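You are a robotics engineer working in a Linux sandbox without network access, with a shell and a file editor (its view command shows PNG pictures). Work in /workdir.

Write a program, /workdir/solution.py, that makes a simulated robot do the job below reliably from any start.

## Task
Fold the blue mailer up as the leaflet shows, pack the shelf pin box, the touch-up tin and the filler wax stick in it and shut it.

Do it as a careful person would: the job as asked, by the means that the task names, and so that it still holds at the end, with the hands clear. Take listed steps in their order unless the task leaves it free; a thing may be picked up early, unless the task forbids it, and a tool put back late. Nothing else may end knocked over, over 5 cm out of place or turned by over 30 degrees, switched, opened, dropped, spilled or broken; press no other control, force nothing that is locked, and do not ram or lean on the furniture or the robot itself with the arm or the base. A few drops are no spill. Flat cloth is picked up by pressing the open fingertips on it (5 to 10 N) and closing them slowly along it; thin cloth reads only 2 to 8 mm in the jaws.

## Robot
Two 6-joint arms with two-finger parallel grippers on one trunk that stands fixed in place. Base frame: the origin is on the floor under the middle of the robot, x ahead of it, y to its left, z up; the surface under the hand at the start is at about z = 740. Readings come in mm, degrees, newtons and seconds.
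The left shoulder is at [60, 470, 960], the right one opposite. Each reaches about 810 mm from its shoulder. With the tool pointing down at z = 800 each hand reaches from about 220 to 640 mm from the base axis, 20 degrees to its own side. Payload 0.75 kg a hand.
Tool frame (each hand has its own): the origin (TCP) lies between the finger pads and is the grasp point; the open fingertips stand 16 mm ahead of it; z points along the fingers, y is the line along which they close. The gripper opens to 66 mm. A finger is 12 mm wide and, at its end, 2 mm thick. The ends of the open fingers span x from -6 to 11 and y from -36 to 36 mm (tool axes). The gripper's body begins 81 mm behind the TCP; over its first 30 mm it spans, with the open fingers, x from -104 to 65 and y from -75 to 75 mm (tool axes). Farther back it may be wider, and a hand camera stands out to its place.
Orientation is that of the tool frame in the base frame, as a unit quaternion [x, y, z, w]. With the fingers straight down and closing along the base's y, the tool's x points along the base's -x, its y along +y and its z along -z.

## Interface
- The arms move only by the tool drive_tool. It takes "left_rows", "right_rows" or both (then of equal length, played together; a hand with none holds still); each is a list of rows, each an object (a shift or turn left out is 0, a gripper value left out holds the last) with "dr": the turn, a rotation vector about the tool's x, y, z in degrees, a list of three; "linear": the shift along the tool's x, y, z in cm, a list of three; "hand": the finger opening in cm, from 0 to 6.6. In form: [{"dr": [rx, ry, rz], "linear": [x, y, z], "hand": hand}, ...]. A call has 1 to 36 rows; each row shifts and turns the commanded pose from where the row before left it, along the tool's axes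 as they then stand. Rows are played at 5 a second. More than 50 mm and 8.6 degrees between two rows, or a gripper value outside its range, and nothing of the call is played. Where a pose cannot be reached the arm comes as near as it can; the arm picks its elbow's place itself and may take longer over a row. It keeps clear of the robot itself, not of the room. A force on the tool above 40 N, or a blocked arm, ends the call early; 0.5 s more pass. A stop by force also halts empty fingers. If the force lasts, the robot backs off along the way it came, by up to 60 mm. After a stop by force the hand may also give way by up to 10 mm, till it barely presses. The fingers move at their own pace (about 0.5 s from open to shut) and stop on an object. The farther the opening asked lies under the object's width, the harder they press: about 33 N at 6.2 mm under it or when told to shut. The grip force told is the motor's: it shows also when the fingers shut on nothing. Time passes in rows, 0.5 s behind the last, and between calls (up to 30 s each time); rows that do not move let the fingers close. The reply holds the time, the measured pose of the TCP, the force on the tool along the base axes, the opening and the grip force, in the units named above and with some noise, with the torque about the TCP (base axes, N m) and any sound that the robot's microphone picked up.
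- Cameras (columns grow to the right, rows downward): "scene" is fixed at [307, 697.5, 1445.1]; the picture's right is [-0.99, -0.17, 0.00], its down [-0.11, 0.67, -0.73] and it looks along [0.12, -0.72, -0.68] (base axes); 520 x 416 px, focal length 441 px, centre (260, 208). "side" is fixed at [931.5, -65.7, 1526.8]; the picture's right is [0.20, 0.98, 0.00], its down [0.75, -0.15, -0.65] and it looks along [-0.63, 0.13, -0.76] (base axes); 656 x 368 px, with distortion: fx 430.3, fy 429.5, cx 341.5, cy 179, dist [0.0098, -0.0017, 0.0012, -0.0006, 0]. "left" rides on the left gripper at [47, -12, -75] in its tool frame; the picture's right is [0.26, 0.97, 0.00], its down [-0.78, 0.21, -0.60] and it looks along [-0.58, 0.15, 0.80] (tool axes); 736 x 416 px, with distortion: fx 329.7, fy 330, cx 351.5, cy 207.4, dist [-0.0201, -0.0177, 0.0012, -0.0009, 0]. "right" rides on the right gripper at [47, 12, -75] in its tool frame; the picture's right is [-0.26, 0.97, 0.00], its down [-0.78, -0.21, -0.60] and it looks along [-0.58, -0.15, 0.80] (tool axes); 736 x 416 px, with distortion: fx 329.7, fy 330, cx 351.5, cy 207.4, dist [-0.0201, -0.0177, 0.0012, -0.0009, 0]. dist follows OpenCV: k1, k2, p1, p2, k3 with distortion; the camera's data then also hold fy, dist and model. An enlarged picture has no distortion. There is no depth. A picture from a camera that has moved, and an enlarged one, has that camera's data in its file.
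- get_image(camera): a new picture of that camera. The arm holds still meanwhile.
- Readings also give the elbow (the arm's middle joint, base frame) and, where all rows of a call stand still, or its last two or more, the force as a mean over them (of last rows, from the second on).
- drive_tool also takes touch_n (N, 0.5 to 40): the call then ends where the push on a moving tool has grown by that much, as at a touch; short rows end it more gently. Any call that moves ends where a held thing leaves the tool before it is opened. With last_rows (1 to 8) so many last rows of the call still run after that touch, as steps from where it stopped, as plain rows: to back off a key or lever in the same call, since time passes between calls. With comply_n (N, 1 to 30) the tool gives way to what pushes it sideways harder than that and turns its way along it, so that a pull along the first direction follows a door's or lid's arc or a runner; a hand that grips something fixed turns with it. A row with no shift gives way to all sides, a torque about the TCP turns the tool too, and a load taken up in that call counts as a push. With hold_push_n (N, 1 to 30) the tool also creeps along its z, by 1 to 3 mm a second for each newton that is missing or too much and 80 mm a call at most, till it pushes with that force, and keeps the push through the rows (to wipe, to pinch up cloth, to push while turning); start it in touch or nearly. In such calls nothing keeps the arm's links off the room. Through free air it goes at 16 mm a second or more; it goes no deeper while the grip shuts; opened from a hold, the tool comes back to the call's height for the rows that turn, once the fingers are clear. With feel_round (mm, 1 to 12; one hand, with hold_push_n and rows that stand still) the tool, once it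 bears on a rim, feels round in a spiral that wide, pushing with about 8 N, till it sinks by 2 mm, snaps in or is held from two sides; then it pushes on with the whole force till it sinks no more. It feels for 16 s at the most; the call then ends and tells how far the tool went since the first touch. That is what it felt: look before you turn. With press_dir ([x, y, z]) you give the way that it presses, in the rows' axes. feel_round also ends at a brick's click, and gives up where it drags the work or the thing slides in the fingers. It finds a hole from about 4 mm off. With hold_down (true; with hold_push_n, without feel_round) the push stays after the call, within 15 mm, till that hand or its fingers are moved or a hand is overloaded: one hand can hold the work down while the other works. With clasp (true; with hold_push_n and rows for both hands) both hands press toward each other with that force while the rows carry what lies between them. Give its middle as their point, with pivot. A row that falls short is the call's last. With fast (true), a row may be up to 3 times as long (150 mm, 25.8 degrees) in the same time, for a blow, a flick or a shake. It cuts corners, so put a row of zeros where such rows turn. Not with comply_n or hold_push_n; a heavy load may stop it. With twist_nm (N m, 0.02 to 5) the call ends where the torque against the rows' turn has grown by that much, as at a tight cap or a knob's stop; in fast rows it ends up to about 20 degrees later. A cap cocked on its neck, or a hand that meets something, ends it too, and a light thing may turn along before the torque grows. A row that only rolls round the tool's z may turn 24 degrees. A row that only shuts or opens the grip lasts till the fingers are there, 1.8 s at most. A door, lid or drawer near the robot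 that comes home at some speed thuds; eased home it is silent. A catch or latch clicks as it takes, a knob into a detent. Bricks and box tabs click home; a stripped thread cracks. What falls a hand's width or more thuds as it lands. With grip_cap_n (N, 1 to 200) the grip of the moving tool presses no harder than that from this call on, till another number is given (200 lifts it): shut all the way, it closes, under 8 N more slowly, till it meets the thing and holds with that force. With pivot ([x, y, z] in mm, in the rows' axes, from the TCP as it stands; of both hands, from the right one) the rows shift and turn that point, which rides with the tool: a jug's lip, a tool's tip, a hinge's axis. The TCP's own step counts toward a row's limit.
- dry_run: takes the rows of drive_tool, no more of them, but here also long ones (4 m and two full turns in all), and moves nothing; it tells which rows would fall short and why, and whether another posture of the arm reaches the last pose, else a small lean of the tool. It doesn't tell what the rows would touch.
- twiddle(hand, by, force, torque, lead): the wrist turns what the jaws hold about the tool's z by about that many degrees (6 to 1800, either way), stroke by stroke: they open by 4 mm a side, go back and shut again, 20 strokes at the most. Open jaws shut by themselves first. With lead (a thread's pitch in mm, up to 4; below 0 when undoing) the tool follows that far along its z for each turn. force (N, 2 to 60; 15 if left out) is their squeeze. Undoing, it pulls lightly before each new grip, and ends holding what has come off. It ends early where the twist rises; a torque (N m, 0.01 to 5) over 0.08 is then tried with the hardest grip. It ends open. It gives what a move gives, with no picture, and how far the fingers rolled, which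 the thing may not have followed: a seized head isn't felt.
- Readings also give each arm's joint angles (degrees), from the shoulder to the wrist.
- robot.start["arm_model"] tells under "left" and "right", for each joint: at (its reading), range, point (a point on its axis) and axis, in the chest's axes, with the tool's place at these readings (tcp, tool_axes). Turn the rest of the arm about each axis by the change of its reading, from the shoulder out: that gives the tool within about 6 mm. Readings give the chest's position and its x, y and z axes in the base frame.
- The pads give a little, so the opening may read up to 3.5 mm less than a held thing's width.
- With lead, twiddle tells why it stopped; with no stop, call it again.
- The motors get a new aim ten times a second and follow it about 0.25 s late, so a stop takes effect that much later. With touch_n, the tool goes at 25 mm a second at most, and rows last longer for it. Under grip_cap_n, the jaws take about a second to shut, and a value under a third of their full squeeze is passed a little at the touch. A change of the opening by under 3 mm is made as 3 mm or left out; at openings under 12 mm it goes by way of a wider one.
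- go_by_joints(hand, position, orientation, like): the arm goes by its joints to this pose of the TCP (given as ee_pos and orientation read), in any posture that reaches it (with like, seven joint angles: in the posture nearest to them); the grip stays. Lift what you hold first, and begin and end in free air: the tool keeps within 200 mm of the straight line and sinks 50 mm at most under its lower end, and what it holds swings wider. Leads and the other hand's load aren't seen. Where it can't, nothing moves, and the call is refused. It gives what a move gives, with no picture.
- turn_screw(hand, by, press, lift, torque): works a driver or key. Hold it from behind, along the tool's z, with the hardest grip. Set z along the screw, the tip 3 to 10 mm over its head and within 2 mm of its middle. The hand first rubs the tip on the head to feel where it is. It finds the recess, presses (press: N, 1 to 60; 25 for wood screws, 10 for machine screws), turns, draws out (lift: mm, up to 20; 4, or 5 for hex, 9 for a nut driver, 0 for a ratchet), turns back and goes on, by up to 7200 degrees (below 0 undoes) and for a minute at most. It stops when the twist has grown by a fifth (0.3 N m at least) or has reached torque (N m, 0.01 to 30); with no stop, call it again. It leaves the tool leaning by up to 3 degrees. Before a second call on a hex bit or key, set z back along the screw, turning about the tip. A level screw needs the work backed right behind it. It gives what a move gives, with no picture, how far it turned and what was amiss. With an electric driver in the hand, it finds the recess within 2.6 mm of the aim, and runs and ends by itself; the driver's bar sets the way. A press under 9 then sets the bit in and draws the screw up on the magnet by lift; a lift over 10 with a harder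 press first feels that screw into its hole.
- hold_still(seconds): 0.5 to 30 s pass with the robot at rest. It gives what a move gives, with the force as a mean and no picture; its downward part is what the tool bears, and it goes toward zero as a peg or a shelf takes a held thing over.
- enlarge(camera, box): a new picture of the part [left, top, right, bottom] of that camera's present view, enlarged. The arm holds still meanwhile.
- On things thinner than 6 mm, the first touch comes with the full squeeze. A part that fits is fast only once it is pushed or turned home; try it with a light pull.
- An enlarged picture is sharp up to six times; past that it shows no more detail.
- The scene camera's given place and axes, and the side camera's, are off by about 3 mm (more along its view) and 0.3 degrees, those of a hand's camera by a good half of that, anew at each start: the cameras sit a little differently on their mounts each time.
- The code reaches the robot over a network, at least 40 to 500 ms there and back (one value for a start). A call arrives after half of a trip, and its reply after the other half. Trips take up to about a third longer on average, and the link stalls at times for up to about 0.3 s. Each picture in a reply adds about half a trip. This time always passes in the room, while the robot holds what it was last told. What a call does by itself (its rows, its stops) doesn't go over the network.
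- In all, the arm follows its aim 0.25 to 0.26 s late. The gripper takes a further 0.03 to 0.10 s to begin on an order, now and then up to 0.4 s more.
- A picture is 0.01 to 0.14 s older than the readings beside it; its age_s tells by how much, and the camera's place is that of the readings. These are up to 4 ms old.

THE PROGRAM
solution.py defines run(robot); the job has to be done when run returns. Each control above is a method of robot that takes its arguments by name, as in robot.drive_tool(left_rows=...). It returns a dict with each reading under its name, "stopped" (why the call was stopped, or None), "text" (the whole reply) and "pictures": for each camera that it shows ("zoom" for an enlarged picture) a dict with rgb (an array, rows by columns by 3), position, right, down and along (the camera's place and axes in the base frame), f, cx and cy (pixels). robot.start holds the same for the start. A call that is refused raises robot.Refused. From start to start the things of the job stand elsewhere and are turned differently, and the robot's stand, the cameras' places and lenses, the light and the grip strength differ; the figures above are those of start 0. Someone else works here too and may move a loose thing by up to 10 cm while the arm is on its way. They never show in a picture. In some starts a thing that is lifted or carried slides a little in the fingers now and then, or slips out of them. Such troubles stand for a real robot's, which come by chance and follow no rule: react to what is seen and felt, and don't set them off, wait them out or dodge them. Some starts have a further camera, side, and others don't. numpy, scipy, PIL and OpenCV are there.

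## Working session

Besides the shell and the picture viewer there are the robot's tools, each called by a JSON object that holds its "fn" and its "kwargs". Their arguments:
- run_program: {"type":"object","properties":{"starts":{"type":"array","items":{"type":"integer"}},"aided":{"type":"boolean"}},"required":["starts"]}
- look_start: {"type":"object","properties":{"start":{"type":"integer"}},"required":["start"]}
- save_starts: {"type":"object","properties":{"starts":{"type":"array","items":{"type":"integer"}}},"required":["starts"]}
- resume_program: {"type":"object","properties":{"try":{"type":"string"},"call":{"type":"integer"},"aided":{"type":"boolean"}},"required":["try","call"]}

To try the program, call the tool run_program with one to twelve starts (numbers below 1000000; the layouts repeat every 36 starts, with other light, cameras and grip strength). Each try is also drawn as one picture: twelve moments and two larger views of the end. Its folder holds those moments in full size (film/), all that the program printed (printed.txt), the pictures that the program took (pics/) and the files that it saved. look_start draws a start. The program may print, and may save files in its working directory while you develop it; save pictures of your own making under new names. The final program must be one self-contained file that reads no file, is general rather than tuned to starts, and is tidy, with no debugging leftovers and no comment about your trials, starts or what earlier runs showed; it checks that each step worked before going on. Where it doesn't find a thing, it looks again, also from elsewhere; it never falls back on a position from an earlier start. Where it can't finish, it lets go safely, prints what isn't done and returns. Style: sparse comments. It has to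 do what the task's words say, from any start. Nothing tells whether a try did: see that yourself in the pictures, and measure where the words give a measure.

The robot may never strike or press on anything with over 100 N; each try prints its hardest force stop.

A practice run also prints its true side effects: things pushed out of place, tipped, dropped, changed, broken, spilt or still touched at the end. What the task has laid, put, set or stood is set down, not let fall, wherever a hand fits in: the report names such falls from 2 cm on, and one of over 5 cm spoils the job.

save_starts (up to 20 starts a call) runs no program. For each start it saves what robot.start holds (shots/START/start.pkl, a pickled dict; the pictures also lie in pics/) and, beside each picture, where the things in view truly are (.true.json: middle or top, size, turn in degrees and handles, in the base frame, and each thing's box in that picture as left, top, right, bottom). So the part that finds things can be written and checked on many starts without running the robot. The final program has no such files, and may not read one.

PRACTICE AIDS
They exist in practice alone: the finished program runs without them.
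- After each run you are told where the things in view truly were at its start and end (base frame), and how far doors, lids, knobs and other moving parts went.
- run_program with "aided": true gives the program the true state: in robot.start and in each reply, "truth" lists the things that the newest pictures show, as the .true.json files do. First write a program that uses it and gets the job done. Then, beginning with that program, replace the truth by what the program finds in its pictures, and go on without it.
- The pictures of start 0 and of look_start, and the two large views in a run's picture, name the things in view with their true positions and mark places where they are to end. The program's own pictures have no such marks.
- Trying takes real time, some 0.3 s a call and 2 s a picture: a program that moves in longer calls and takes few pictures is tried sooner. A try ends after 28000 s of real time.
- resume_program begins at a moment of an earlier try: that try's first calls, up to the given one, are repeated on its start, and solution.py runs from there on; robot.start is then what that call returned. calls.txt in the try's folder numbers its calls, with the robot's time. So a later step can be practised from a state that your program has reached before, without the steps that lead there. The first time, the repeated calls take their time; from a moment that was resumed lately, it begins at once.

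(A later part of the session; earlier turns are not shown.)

```bash
cd /workdir; sed -n '/^158/,/^190/p' runs/094_start76/log.txt | cut -c1-600; sed -n '158,170p' runs/094_start76/calls.txt; grep -c OFF runs/0[6-9]*/log.txt | grep -v ":0"; grep -h OFF runs/0[7-8]*/log.txt | head -30
```

```text
158 LOOK v21 [357.4   0.5   0.5] 0.91 front=1 err [0.4 2.5 0.5] 
161 landed 4 2 -1.2 [-107.8    2.8   -1. ] [ 3.7 -3.6 28.4]
162 pinched 57.5 [-49.1   1.9   1.4] [-106.5    2.7   -0.8] [-5.8  2.1 29.7]
165 OFF left [-6.5 15.5 15. ]
169 LOOK v22 [365.  -10.5   5.5] 0.90 front=10 err [-0.   2.5 -0.5] 
170 OFF left [  0.9 -11.8  32. ]
179 OFF left [-6.5 14.8 13.9]
184 LOOK v23 [357.1   1.1   2.4] 0.90  err [0.1 2.1 0.4] 
188 OFF left [ 0.7 -9.9 37.4]
191 crease 134 156 [-4.9  4.4  2. ] T 358,-1,2 front=10
193 crease 136 158.5 [-4.   3.3  2.1] T 358,-1,2 front=10
195 crease 138 161.0 [-4.1  4.2  2.2] T 358,-1,2 front=10
197 crease 139 163.5 [-3.   3.3  1.6] T 358,-1,2 front=10
199 crease 141 166.0 [-2.9  3.5  3.1] T 358,-1,2 front=10
201 crease 142 168.5 [-2.7  3.3  2.5] T 358,-1,2 front=10
203 crease 143 171.0 [-2.5  2.2  2.7] T 358,-1,2 front=10
205 crease 145 173.5 [-3.1  3.1  2.5] T 358,-1,2 front=10
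207 crease 146 176.0 [-2.4  2.9  2.1] T 358,-1,2 front=10
209 crease 149 178.5 [-2.4  1.5  2.9] T 358,-1,2 front=10
211 crease 150 181.0 [-2.   2.9  1.5] T 358,-1,2 front=10
213 crease 150 183.5 [-1.5  1.3  1.7] T 358,-1,2 front=10
217 OFF left [-6.  16.2 13.6]
222 LOOK v24 [357.9   2.4   2.3] 0.90 front=10 lfe=-0 rfe=-0 err [-0.1  2.4  0.3] 
226 OFF left [  0.9 -10.6  37.9]
229 crease 138 161 [-3.3  3.   1.6] T 358,1,2 front=10
231 crease 139 163.5 [-3.1  3.5  1.6] T 358,1,2 front=10
233 crease 141 166.0 [-3.9  3.6  1.9] T 359,1,2 front=10
235 crease 142 168.5 [-3.6  2.7  3. ] T 359,1,2 front=10
237 crease 143 171.0 [-1.9  2.3  1.5] T 359,1,2 front=10
239 crease 145 173.5 [-2.3  2.5  2.9] T 359,1,2 front=10
241 crease 146 176.0 [-2.3  2.   1.7] T 359,1,2 front=10
243 crease 149 178.5 [-0.8  1.7  2.1] T 359,1,2 front=10
245 crease 150 181.0 [-2.8  2.7  2.5] T 359,1,2 front=10
247 crease 150 183.5 [-0.7  1.4  2.3] T 359,1,2 front=10
249 crease 151 186.0 [-1.1  1.1  1.1] T 359,1,2 front=10
251 crease 151 188.5 [ 0.7 -0.4  0.7] T 359,1,2 front=10
255 OFF left [-6.  15.9 13.9]
260 LOOK v25 [359.1   4.4   2.4] 0.90 front=10 lfe=-0 rfe=-0 err [0.1 2.4 0.4] 
158 318.6 s enlarge
159 323.7 s drive_tool
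160 325.5 s drive_tool
161 327.4 s drive_tool
162 329.0 s drive_tool
163 332.0 s drive_tool
164 335.7 s drive_tool
165 339.5 s drive_tool
166 339.6 s enlarge
167 339.7 s enlarge
168 339.8 s enlarge
169 339.9 s enlarge
170 345.3 s drive_tool
runs/067_start40/log.txt:1
runs/067_start41/log.txt:3
runs/082_start57/log.txt:1
runs/092_start117/log.txt:1
runs/094_start117/log.txt:1
runs/094_start76/log.txt:7
665 OFF right [-4.7 -3.1 -5.9]
```

```bash
cd /workdir; ls; ls dev; wc -l dev/*.py
```

```text
dev
log.txt
pics
runs
shots
solution.py
start0
__pycache__
b.sh
build.py
built_076.py
built_083.py
built_086.py
built_087.py
built_089.py
built_091.py
cal1.py
cal2.py
cal3.py
cal4.py
core.py
dv.py
ed.py
exp_f.py
exp_w2.py
fake.py
fallback1.py
first.sh
fitcam.py
force.py
fr.py
geo.py
iv.py
job.py
job_050.bak
job_055.bak
lay.py
lib.py
mc.py
mixed.sh
near.pkl
noside.sh
off.py
ov.py
pics.py
plan.py
r.sh
res.sh
rig.py
s.sh
sheet.py
t590.py
things.py
u.py
unused.py
whole.sh
    27 dev/build.py
  1892 dev/built_076.py
  1918 dev/built_083.py
  1927 dev/built_086.py
  1928 dev/built_087.py
  1932 dev/built_089.py
  1940 dev/built_091.py
    29 dev/cal1.py
    32 dev/cal2.py
    19 dev/cal3.py
    16 dev/cal4.py
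   313 dev/core.py
    77 dev/dv.py
     8 dev/ed.py
    23 dev/exp_f.py
    33 dev/exp_w2.py
    62 dev/fake.py
  1823 dev/fallback1.py
    25 dev/fitcam.py
     9 dev/force.py
    12 dev/fr.py
    34 dev/geo.py
    11 dev/iv.py
  1150 dev/job.py
    10 dev/lay.py
    92 dev/lib.py
    61 dev/mc.py
    41 dev/off.py
    17 dev/ov.py
     8 dev/pics.py
    66 dev/plan.py
   443 dev/rig.py
     9 dev/sheet.py
    16 dev/t590.py
    81 dev/things.py
    20 dev/u.py
    23 dev/unused.py
 16127 total
```

```bash
cd /workdir; cat dev/rig.py
```

```text
import re
from itertools import product
from core import *

TABLE = 740.
OPEN = 66.
BENCH = cuboid(-250, 172, -620, 620, 770, 833)


class Stuck(Exception):
    """A move or a check has not gone as it should."""


def lean(azimuth, tilt, roll=0):
    """The tool tilted from straight down towards an azimuth; at roll 0 the jaws close level."""
    return rot([0, 0, 1], azimuth) @ rot([0, 1, 0], -tilt) @ np.diag([-1., 1, -1]) @ rot([0, 0, 1], roll)


def tip_at(R, point, tip=(2, 0, 16)):
    return frame(R, np.asarray(point, float) - R @ np.asarray(tip, float))


def blend(A, B, t):
    return frame(A[:3, :3] @ spin(t * rotvec(A[:3, :3].T @ B[:3, :3])), (1 - t) * A[:3, 3] + t * B[:3, 3])


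def strides(A, B, mm, degrees):
    D = inv(A) @ B
    return max(1, int(np.ceil(max(norm(D[:3, 3]) / mm, np.degrees(norm(rotvec(D[:3, :3]))) / degrees))))


class Hand:
    """One arm: its calibration, and the command that makes its soft joints go where they should."""

    STIFFNESS = vec(2.7, 4, 3.9, 1, 2.5, 0.5)
    spot = vec(0, 0, 16)
    unsure = False
    PRIOR = np.r_[np.full(6, 2.5), 7, 5, 4, np.full(3, 0.003), np.full(3, 2), np.full(3, 0.003)]

    def __init__(self, name, start):
        self.name, self.sign = name, SIGN[name]
        self.arm = Arm(start['arm_model'][name], np.array(start['chest position'], float))
        self.errors = np.zeros(18)
        self.play = np.array([vec(0.17, 1.15, 0.53, 0.3, 0.3, 0.3), vec(0, 0.17, 0.09, 0.3, 0.3, 0)])
        self.samples = []
        self.read(start)
        self.forget()

    def read(self, reply):
        self.reading = frame(Rotation.from_quat(reply[self.name + '_orientation']).as_matrix(),
                             reply[self.name + '_ee_pos'])
        self.posture = list(map(float, reply[self.name + '_joint angles']))
        self.q = self.arm.solve(self.reading, np.array(self.posture)[self.arm.used])[0]
        self.gap = reply[self.name + '_finger_gap']
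        self.force = np.array(reply[self.name + '_wrist_force'], float)

    def forget(self):
        self.aim, self.drift, self.grip = self.q.copy(), np.zeros(6), self.gap + 0.01
        self.command = self.lead(self.aim, np.zeros(3))

    def base(self, errors):
        foot = frame(np.eye(3), self.arm.point[0])
        return shifted(foot, errors[6:12]) @ inv(foot)

    def pose(self, q=None, errors=None):
        errors = self.errors if errors is None else errors
        return self.base(errors) @ self.arm.chain((self.q if q is None else q) + errors[:6])[0]

    def camera(self, q, given, errors=None):
        errors = self.errors if errors is None else errors
        return self.pose(q, errors) @ shifted(inv(self.arm.chain(q)[0]) @ given, errors[12:])

    def joints(self, P, near=None):
        q, miss = self.arm.solve(inv(self.base(self.errors)) @ P, None if near is None else near + self.errors[:6])
        q = q - self.errors[:6]
        if miss > 0.5 or q[4] < 6 or np.any(q < self.arm.range[:, 0] + 2) or np.any(q > self.arm.range[:, 1] - 2):
            return None
        return q

    def bearing(self, point):
        x, y = point[:2] - self.arm.point[0, :2]
        return np.degrees(np.arctan2(y, x))

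    def reaches(self, *poses):
        q = None
        for P in poses:
            q = self.joints(P, q)
            if q is None:
                return False
        return True

    def parts(self, q=None, gap=None):
        q = self.q if q is None else q
        M, axes, p = self.arm.chain(q + self.errors[:6])
        parts = [apply(M, X) for X in gripper_parts(self.gap if gap is None else gap)]
        for a, b, across in ((p[5], p[4], axes[4]), (p[4], p[2], axes[2]), (p[2], p[1], axes[1]),
                             (p[1], p[1] - [0, 0, 120], axes[1])):
            along = unit(b - a)
            link = frame(np.c_[across, np.cross(along, across), along], a)
            parts.append(apply(link, cuboid(-38, 38, -38, 38, 0, norm(b - a) + 25)))
        return [apply(self.base(self.errors), X) for X in parts]

    def lead(self, q, push):
        """Takes q as the new aim and gives the command, which leads it by friction, sag and push."""
        self.drift = np.clip(self.drift + (q - self.aim) / 0.12, -1, 1)
        self.aim, self.push = q, push
        M, axes, points = self.arm.chain(q)
        torque = np.cross(axes, apply(M, self.spot) - points) @ push / 1000
        drag, load = self.resistance(q)
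        return self.arm.chain(q + self.play[0] * drag + self.play[1] * load + torque / self.STIFFNESS)[0]

    def resistance(self, q):
        load = -self.arm.weight_torque(q)
        return self.drift * np.r_[1, 0.25 + 0.1 * abs(load[1]), 1, 1, 1, 1], load

    def learn_play(self):
        lag = self.arm.solve(self.command, self.q)[0] - self.q
        self.samples.append((abs(self.drift) == 1, *self.resistance(self.q), lag))
        moved, drag, load, lag = map(np.array, zip(*self.samples))
        for j in range(6):
            A, b = np.c_[drag[:, j], load[:, j]][moved[:, j]], lag[moved[:, j], j]
            self.play[:, j] += np.linalg.solve(A.T @ A + np.diag([2, 10]), A.T @ (b - A @ self.play[:, j]))


class Rig:
    """Both arms and the cameras."""

    def __init__(self, robot):
        self.robot = robot
        self.hands = {name: Hand(name, robot.start) for name in HANDS}
        self.left, self.right = self.hands.values()
        self.cameras = {name: View(picture) for name, picture in robot.start['pictures'].items()}
        self.fixed = [name for name in self.cameras if name not in HANDS]
        self.mounts = {name: inv(hand.reading) @ self.cameras[name].pose for name, hand in self.hands.items()}
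        self.white, self.clicks = {}, 0

    def other(self, hand):
        return self.right if hand is self.left else self.left

    def call(self, name, **arguments):
        try:
            reply = getattr(self.robot, name)(**arguments)
        except self.robot.Refused as refusal:
            raise Stuck(refusal)
        if 'left_ee_pos' in reply:
            for hand in self.hands.values():
                hand.read(reply)
        self.clicks += str(reply.get('heard', '')).count('click')
        return reply

    def play(self, tracks, carrying=False, **options):
        """tracks: for each hand a list of (joint angles, push, grip), all of one length."""
        rows, step = {hand: [] for hand in tracks}, []
        for number, steps in enumerate(zip(*tracks.values())):
            ends = {hand: (hand.command, hand.lead(q, push)) for hand, (q, push, _) in zip(tracks, steps)}
            n = max(strides(*pair, 48, 8.2) for pair in ends.values())
            step += [number] * n
            for (hand, (A, B)), (_, _, grip) in zip(ends.items(), steps):
                for k in range(n):
                    D = inv(blend(A, B, k / n)) @ blend(A, B, (k + 1) / n)
                    row = {'linear': (D[:3, 3] / 10).tolist(), 'dr': np.degrees(rotvec(D[:3, :3])).tolist()}
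                    if grip != hand.grip:
                        row['hand'] = float(np.clip(grip, 0, OPEN)) / 10
                    rows[hand].append(row)
                    hand.grip = grip
                hand.command = B
        for k in range(0, len(step), 36):
            reply = self.call('drive_tool', **{h.name + '_rows': r[k:k + 36] for h, r in rows.items()}, **options)
            why = reply['stopped'] or next((key for key in reply if 'out of reach' in key), None)
            if why:
                for hand in self.hands.values():
                    if hand in tracks:
                        hand.forget()
                    self.reset(hand)
                row = re.search(r'row (\d+).*left the tool', why)
                if carrying or not row:
                    raise Stuck(why)
                rest = step[min(k + int(row[1]), len(step) - 1)]
                return self.play({hand: steps[rest:] for hand, steps in tracks.items()}, **options)
        return reply

    def track(self, hand, poses, grip=None, push=None, speed=20):
        """Straight lines through the poses; grip and push may be given for each of them."""
        n = len(poses)
        grips = np.broadcast_to(hand.grip if grip is None else grip, n)
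        pushes = np.broadcast_to(np.zeros(3) if push is None else push, (n, 3))
        q, A, g0, f0, steps = hand.aim, hand.pose(hand.aim), hand.grip, hand.push, []
        for B, g1, f1 in zip(poses, grips, pushes):
            m = max(strides(A, B, speed, min(7, speed / 3)), int(norm(f1 - f0) / 6))
            for t in np.arange(1, m + 1) / m:
                q = hand.joints(blend(A, B, t), q)
                if q is None:
                    raise Stuck('the %s hand does not reach' % hand.name)
                steps.append((q, f0 + t * (f1 - f0), g0 + t * (g1 - g0) if np.ndim(grip) else g1))
            A, g0, f0 = B, g1, f1
        return steps

    def move(self, hand, *poses, grip=None, push=None, speed=20, **options):
        return self.play({hand: self.track(hand, poses, grip, push, speed)}, **options)

    def swing(self, hand, P, grip=None):
        """Through free air, joint by joint."""
        q = hand.joints(P)
        if q is None:
            raise Stuck('the %s hand does not reach' % hand.name)
        n = int(max(strides(hand.pose(hand.aim), P, 35, 7), abs(q - hand.aim).max() / 7)) + 1
        t = np.r_[np.arange(1, n) / n, 1 - 0.3 / n, 1]
        grip = hand.grip if grip is None else grip
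        self.play({hand: [(hand.aim + s * (q - hand.aim), np.zeros(3), grip) for s in t]})
        if norm((hand.pose() - P)[:3, 3]) > 8: self.robot.log('OFF', hand.name, (hand.pose() - P)[:3, 3])

    def reset(self, hand):
        """Gives the hand's command anew, since a stop changes it by an unknown amount."""
        try:
            reply = self.call('go_by_joints', hand=hand.name, position=hand.command[:3, 3].tolist(), like=hand.posture,
                              orientation=Rotation.from_matrix(hand.command[:3, :3]).as_quat().tolist())
            hand.unsure = bool(reply['stopped'])
        except Stuck:
            hand.unsure = True
        if hand.unsure:
            hand.command = hand.reading

    def mask(self, view, name, target):
        far = view.depth(target) + 60
        parts = [X for hand in self.hands.values() for k, X in enumerate(hand.parts())
                 if view.depth(X).min() < far and (hand.name != name or k < 2)]
        if name in self.fixed and view.pose[0, 3] < 172:
            parts.append(BENCH)
        view.hide(parts, 3)
        view.name = name
        return view

    def view(self, name, points):
        """A camera's view of a point, or its enlarged view of several."""
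        camera, hand = self.cameras[name], self.hands.get(name)
        if np.ndim(points) == 1:
            picture = self.call('get_image', camera=name)['pictures'][name]
        else:
            if hand:
                camera.pose = hand.pose() @ self.mounts[name]
            p = camera.project(points)
            low, high = np.clip(p.min(0), 0, camera.size), np.clip(p.max(0), 0, camera.size)
            if np.any(high - low < 20):
                return None
            picture = self.call('enlarge', camera=name, box=[int(v) for v in (*low, *high)])['pictures']['zoom']
        view = View(picture, self.white.get(name, 1))
        if hand:
            view.q, view.given = hand.q.copy(), view.pose
        view.pose = hand.camera(view.q, view.given) if hand else camera.pose.copy()
        return self.mask(view, name, np.mean(np.atleast_2d(points), 0))


# ---------------------------------------------------------------- finding and following the blank

def top_view(view, image, centre, half, step, z):
    g = np.arange(-half, half + step / 2, step)
    X = np.stack(np.broadcast_arrays(centre[0] + g[:, None], centre[1] + g, z), -1)
    p = view.project(X)
    return view.sample(image, p), view.shows(p) & (view.depth(X) > 30)


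def search_blank(views):
    """The flat blank's place and turn, roughly, and how well it matches (1 at best)."""
    step, half, reach, centre = 5, 650, 300, (400, 50)
    vote = weight = 0
    for view in views:
        hue, seen = top_view(view, view.hue, centre, half, step, TABLE + 3)
        vote, weight = vote + seen * np.clip((hue - 0.12) / 0.05, -1, 1), weight + seen
    vote = (vote / np.maximum(weight, 1)).astype(np.float32)
    best = (-np.inf, None)
    for yaw in range(-180, 180, 3):
        shape = np.zeros((2 * reach // step + 1,) * 2, np.uint8)
        for outline in BLANK.outline:
            p = (outline @ rot([0, 0, 1], yaw)[:2, :2].T + reach) / step
            cv2.fillPoly(shape, [np.round(p[:, ::-1] * 16).astype(np.int32)], 1, shift=4)
        template = 2. * shape - cv2.dilate(shape, np.ones((9, 9), np.uint8))
        score = cv2.matchTemplate(vote, template.astype(np.float32), cv2.TM_CCORR) / abs(template).sum()
        i, j = np.unravel_index(score.argmax(), score.shape)
        if score[i, j] > best[0]:
            best = score[i, j], vec(*(vec(i, j) * step + centre + reach - half), TABLE, yaw)
    return best[1], best[0]


def table_colour(view, box):
    """The table's colour beside the flat blank, at a brightness of 1."""
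    x, y = np.meshgrid(np.arange(210, 680, 10), np.arange(-500, 550, 10))
    X = np.stack([x, y, np.full(x.shape, TABLE)], -1)
    u, v, _ = np.moveaxis(apply(inv(placed(box)), X), -1, 0)
    p = view.project(X)
    p = p[view.shows(p) & (view.depth(X) > 30) & (abs(v) > np.interp(u, [60, 70, 230, 240], [235, 155, 155, 90]))]
    colour = np.array([np.median(view.sample(view.rgb[..., k], p)) if len(p) > 30 else 1 for k in range(3)])
    return np.clip(colour / colour.mean(), 0.8, 1.2)


class Fit:
    """Fits the box's pose, its hinge angles and the cameras' poses to the blue edges in some views."""

    def __init__(self, views, pose, angles, pose_sd, angle_sd, camera_sd, reaches):
        n = len(angles)
        sd = np.r_[pose_sd, pose_sd, 0, pose_sd / 3, angle_sd, np.tile(np.repeat(camera_sd, 3), len(views))]
        prior = np.diag(1 / np.maximum(sd, 1e-5) ** 2)
        cameras, x = [view.pose for view in views], np.zeros(len(sd))
        for reach in reaches:
            F = BLANK.frames(pose + x[:4], angles + x[4:4 + n])
            axes = np.einsum('nij,nj->ni', F[:, :3, :3], BLANK.axis)
            pivots = np.einsum('nij,nj->ni', F[:, :3, :3], BLANK.pivot) + F[:, :3, 3]
            axes[0], pivots[0] = (0, 0, 1), F[0, :3, 3]
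            J, d, found, panels, scale = [], [], [], [], []
            for k, view in enumerate(views):
                X, p, normal, panel = edge_points(view, F)
                px = float(np.clip(reach * view.f[0] / norm(F[0, :3, 3] - view.pose[:3, 3]), 2.5, 45))
                offset, ok = find_edges(view, p, normal, px)
                g = edge_gradient(view, X, p, normal)
                turns = np.einsum('nji,ni->nj', np.cross(axes, X[:, None] - pivots), g) * np.radians(1)
                turns *= BLANK.moved_by[panel]
                rows = np.zeros((len(X), len(sd)))
                rows[:, :3], rows[:, 3], rows[:, 5:4 + n] = g, turns[:, 0], turns[:, 1:]
                rows[:, 4 + n + 6 * k:10 + n + 6 * k] = -np.c_[g, np.cross(X - view.pose[:3, 3], g)]
                for store, part in zip((J, d, found, panels, scale), (rows, offset, ok, panel, np.full(len(X), px))):
                    store.append(part)
            J, d, found, panels, scale = map(np.concatenate, (J, d, found, panels, scale))
            dx = np.zeros(len(sd))
            for share in (1, 0.6, 0.35, 0.35):
                w = found / (1 + ((d - J @ dx) / (share * scale)) ** 2) ** 2 / np.maximum(1, scale / 3) ** 2
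                self.information = J.T @ (J * w[:, None])
                dx = np.linalg.solve(self.information + prior, J.T @ (w * d) - prior @ x)
            x += dx
            for view, camera, twist in zip(views, cameras, x[4 + n:].reshape(-1, 6)):
                view.pose = shifted(camera, twist)
        self.pose, self.angles = pose + x[:4], angles + x[4:4 + n]
        self.matched = np.bincount(panels[found & (abs(d - J @ dx) < 0.5 * scale)], minlength=n)
        self.expected = np.bincount(panels, minlength=n)
        self.share = self.matched.sum() / max(self.expected.sum(), 1)


class Match:
    """Scores a shape of the blank by the blue areas and blue edges that it explains in some views."""

    def __init__(self, views, centre):
        self.views, self.maps = views, []
        for view in views:
            scale = view.f[0] / norm(centre - view.pose[:3, 3])
            vote = np.clip((view.hue - 0.11) / 0.06, -1, 1) * (view.hidden == 0) / scale ** 2
            size = np.hypot(*view.slope)
            n = -np.stack(view.slope, -1) / (size[..., None] + 1e-6)
            p = np.argwhere(size > 2.5)[:, ::-1]
            n = n[p[:, 1], p[:, 0]]
            inner = view.sample(view.hue, p - 2.5 * n)
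            outer = np.minimum(*[view.sample(view.hue, p + s * n) for s in (1, 2)])
            edge = (inner > 0.1) & (outer < 0.75 * inner)
            edge &= size[p[:, 1], p[:, 0]] >= np.maximum(view.sample(size, p + n), view.sample(size, p - n))
            near = []
            for angle in np.arange(16) * np.pi / 8:
                x, y = p[edge & (n @ (np.cos(angle), np.sin(angle)) > 0.92)].T
                free = np.ones(size.shape, np.uint8)
                free[y, x] = 0
                near.append(np.exp(-0.5 * (cv2.distanceTransform(free, cv2.DIST_L2, 3) / (0.7 + 1.6 * scale)) ** 2))
            self.maps.append((vote.astype(np.float32), np.array(near)))

    def areas(self, F):
        total = 0
        for view, (vote, _) in zip(self.views, self.maps):
            shape = np.zeros(vote.shape, np.uint8)
            for M, corners in zip(F, BLANK.corners):
                cv2.fillConvexPoly(shape, cv2.convexHull(np.int32(8 * view.project(apply(M, corners)))), 1, shift=3)
            total += vote[shape > 0].sum()
        return total

    def edges(self, F):
        total = 0
        for view, (_, near) in zip(self.views, self.maps):
            _, p, n, _ = edge_points(view, F)
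            x, y = np.round(p).astype(int).T
            total += np.sum(near[np.round(np.arctan2(n[:, 1], n[:, 0]) * 8 / np.pi).astype(int) % 16, y, x] - 0.4)
        return total

    def score(self, pose, angles):
        F = BLANK.frames(pose, angles)
        if min(apply(M, corners)[:, 2].min() for M, corners in zip(F, BLANK.corners)) < TABLE - 8:
            return -np.inf
        return self.areas(F) / 60 + self.edges(F)

    def shift(self, pose, angles):
        """The pose at which the shape covers the most blue."""
        best = self.areas(BLANK.frames(pose, angles))
        for step in (40, 20, 10, 5, 3):
            for _ in range(5):
                tries = [pose + s * step * way for s in (1, -1) for way in np.diag([1, 1, 0, 0.3])[[0, 1, 3]]]
                areas = [self.areas(BLANK.frames(p, angles)) for p in tries]
                if max(areas) <= best:
                    break
                best, pose = max(areas), tries[np.argmax(areas)]
        return pose

    def scan(self, pose, angles, expected, earlier):
        """The angles that fit best when those of the expected hinges are tried over their whole range."""
        def value(a):
            return self.score(pose, a) - sum(min(abs(a[i] - e) / 4, 6) for i, e in expected.items())

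        each = np.eye(len(angles))
        ways = [(i, each[i]) for i in sorted(expected)]
        ways += [(i, each[i] - each[BLANK.parent[i]]) for i in expected
                 if BLANK.parent[i] in expected and BLANK.axis[i] @ BLANK.axis[BLANK.parent[i]] > 0]
        for _ in range(3):
            before = angles
            for i, way in ways:
                low = -90 if BLANK.names[i] == 'lid' else -50 if 'ear' in BLANK.names[i] else -12
                tries = np.arange(low, max(expected[i], earlier[i]) + 27, 4)
                angles = max([angles] + [angles + (a - angles[i]) * way for a in tries], key=value)
            if len(ways) == 1 or abs(angles - before).max() < 5:
                break
        return angles


FLAT = np.zeros(len(BLANK.names))


def locate_camera(view, pose, camera_sd):
    fit = Fit([view], pose, FLAT, 0, FLAT, camera_sd, (25, 20, 14, 10, 7, 5, 3, 2, 2, 2))
    return fit.information[-6:, -6:] if fit.matched.sum() > 70 and fit.share > 0.55 else None


def calibrate(hand, sightings):
    """Joint offsets and the places of the arm's foot and camera, from views of the flat blank."""
    def misses(errors):
        rows = []
        for view, _ in sightings:
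            C = hand.camera(view.q, view.given, errors)
            rows.append(np.r_[C[:3, 3] - view.pose[:3, 3], rotvec(C[:3, :3] @ view.pose[:3, :3].T)])
        return np.array(rows)

    floor = np.diag(np.repeat([0.25, 0.001], 3) ** 2)
    weights = np.array([inv(inv(H + np.diag(np.repeat([1e-4, 1], 3))) + floor) for _, H in sightings])
    trust = np.ones(len(sightings))
    for _ in range(5):
        r = misses(hand.errors)
        J = np.stack([(misses(hand.errors + 0.01 * e) - r) / 0.01 for e in np.diag(hand.PRIOR)], -1)
        A = np.einsum('n,nia,nij->naj', trust, J, weights)
        step = np.linalg.solve(np.einsum('naj,njb->ab', A, J) + np.eye(18),
                               -np.einsum('naj,nj->a', A, r) - hand.errors / hand.PRIOR)
        hand.errors = hand.errors + step * hand.PRIOR
        r = r + J @ step
        trust = 1 / (1 + np.einsum('ni,nij,nj->n', r, weights, r) / 40)
```

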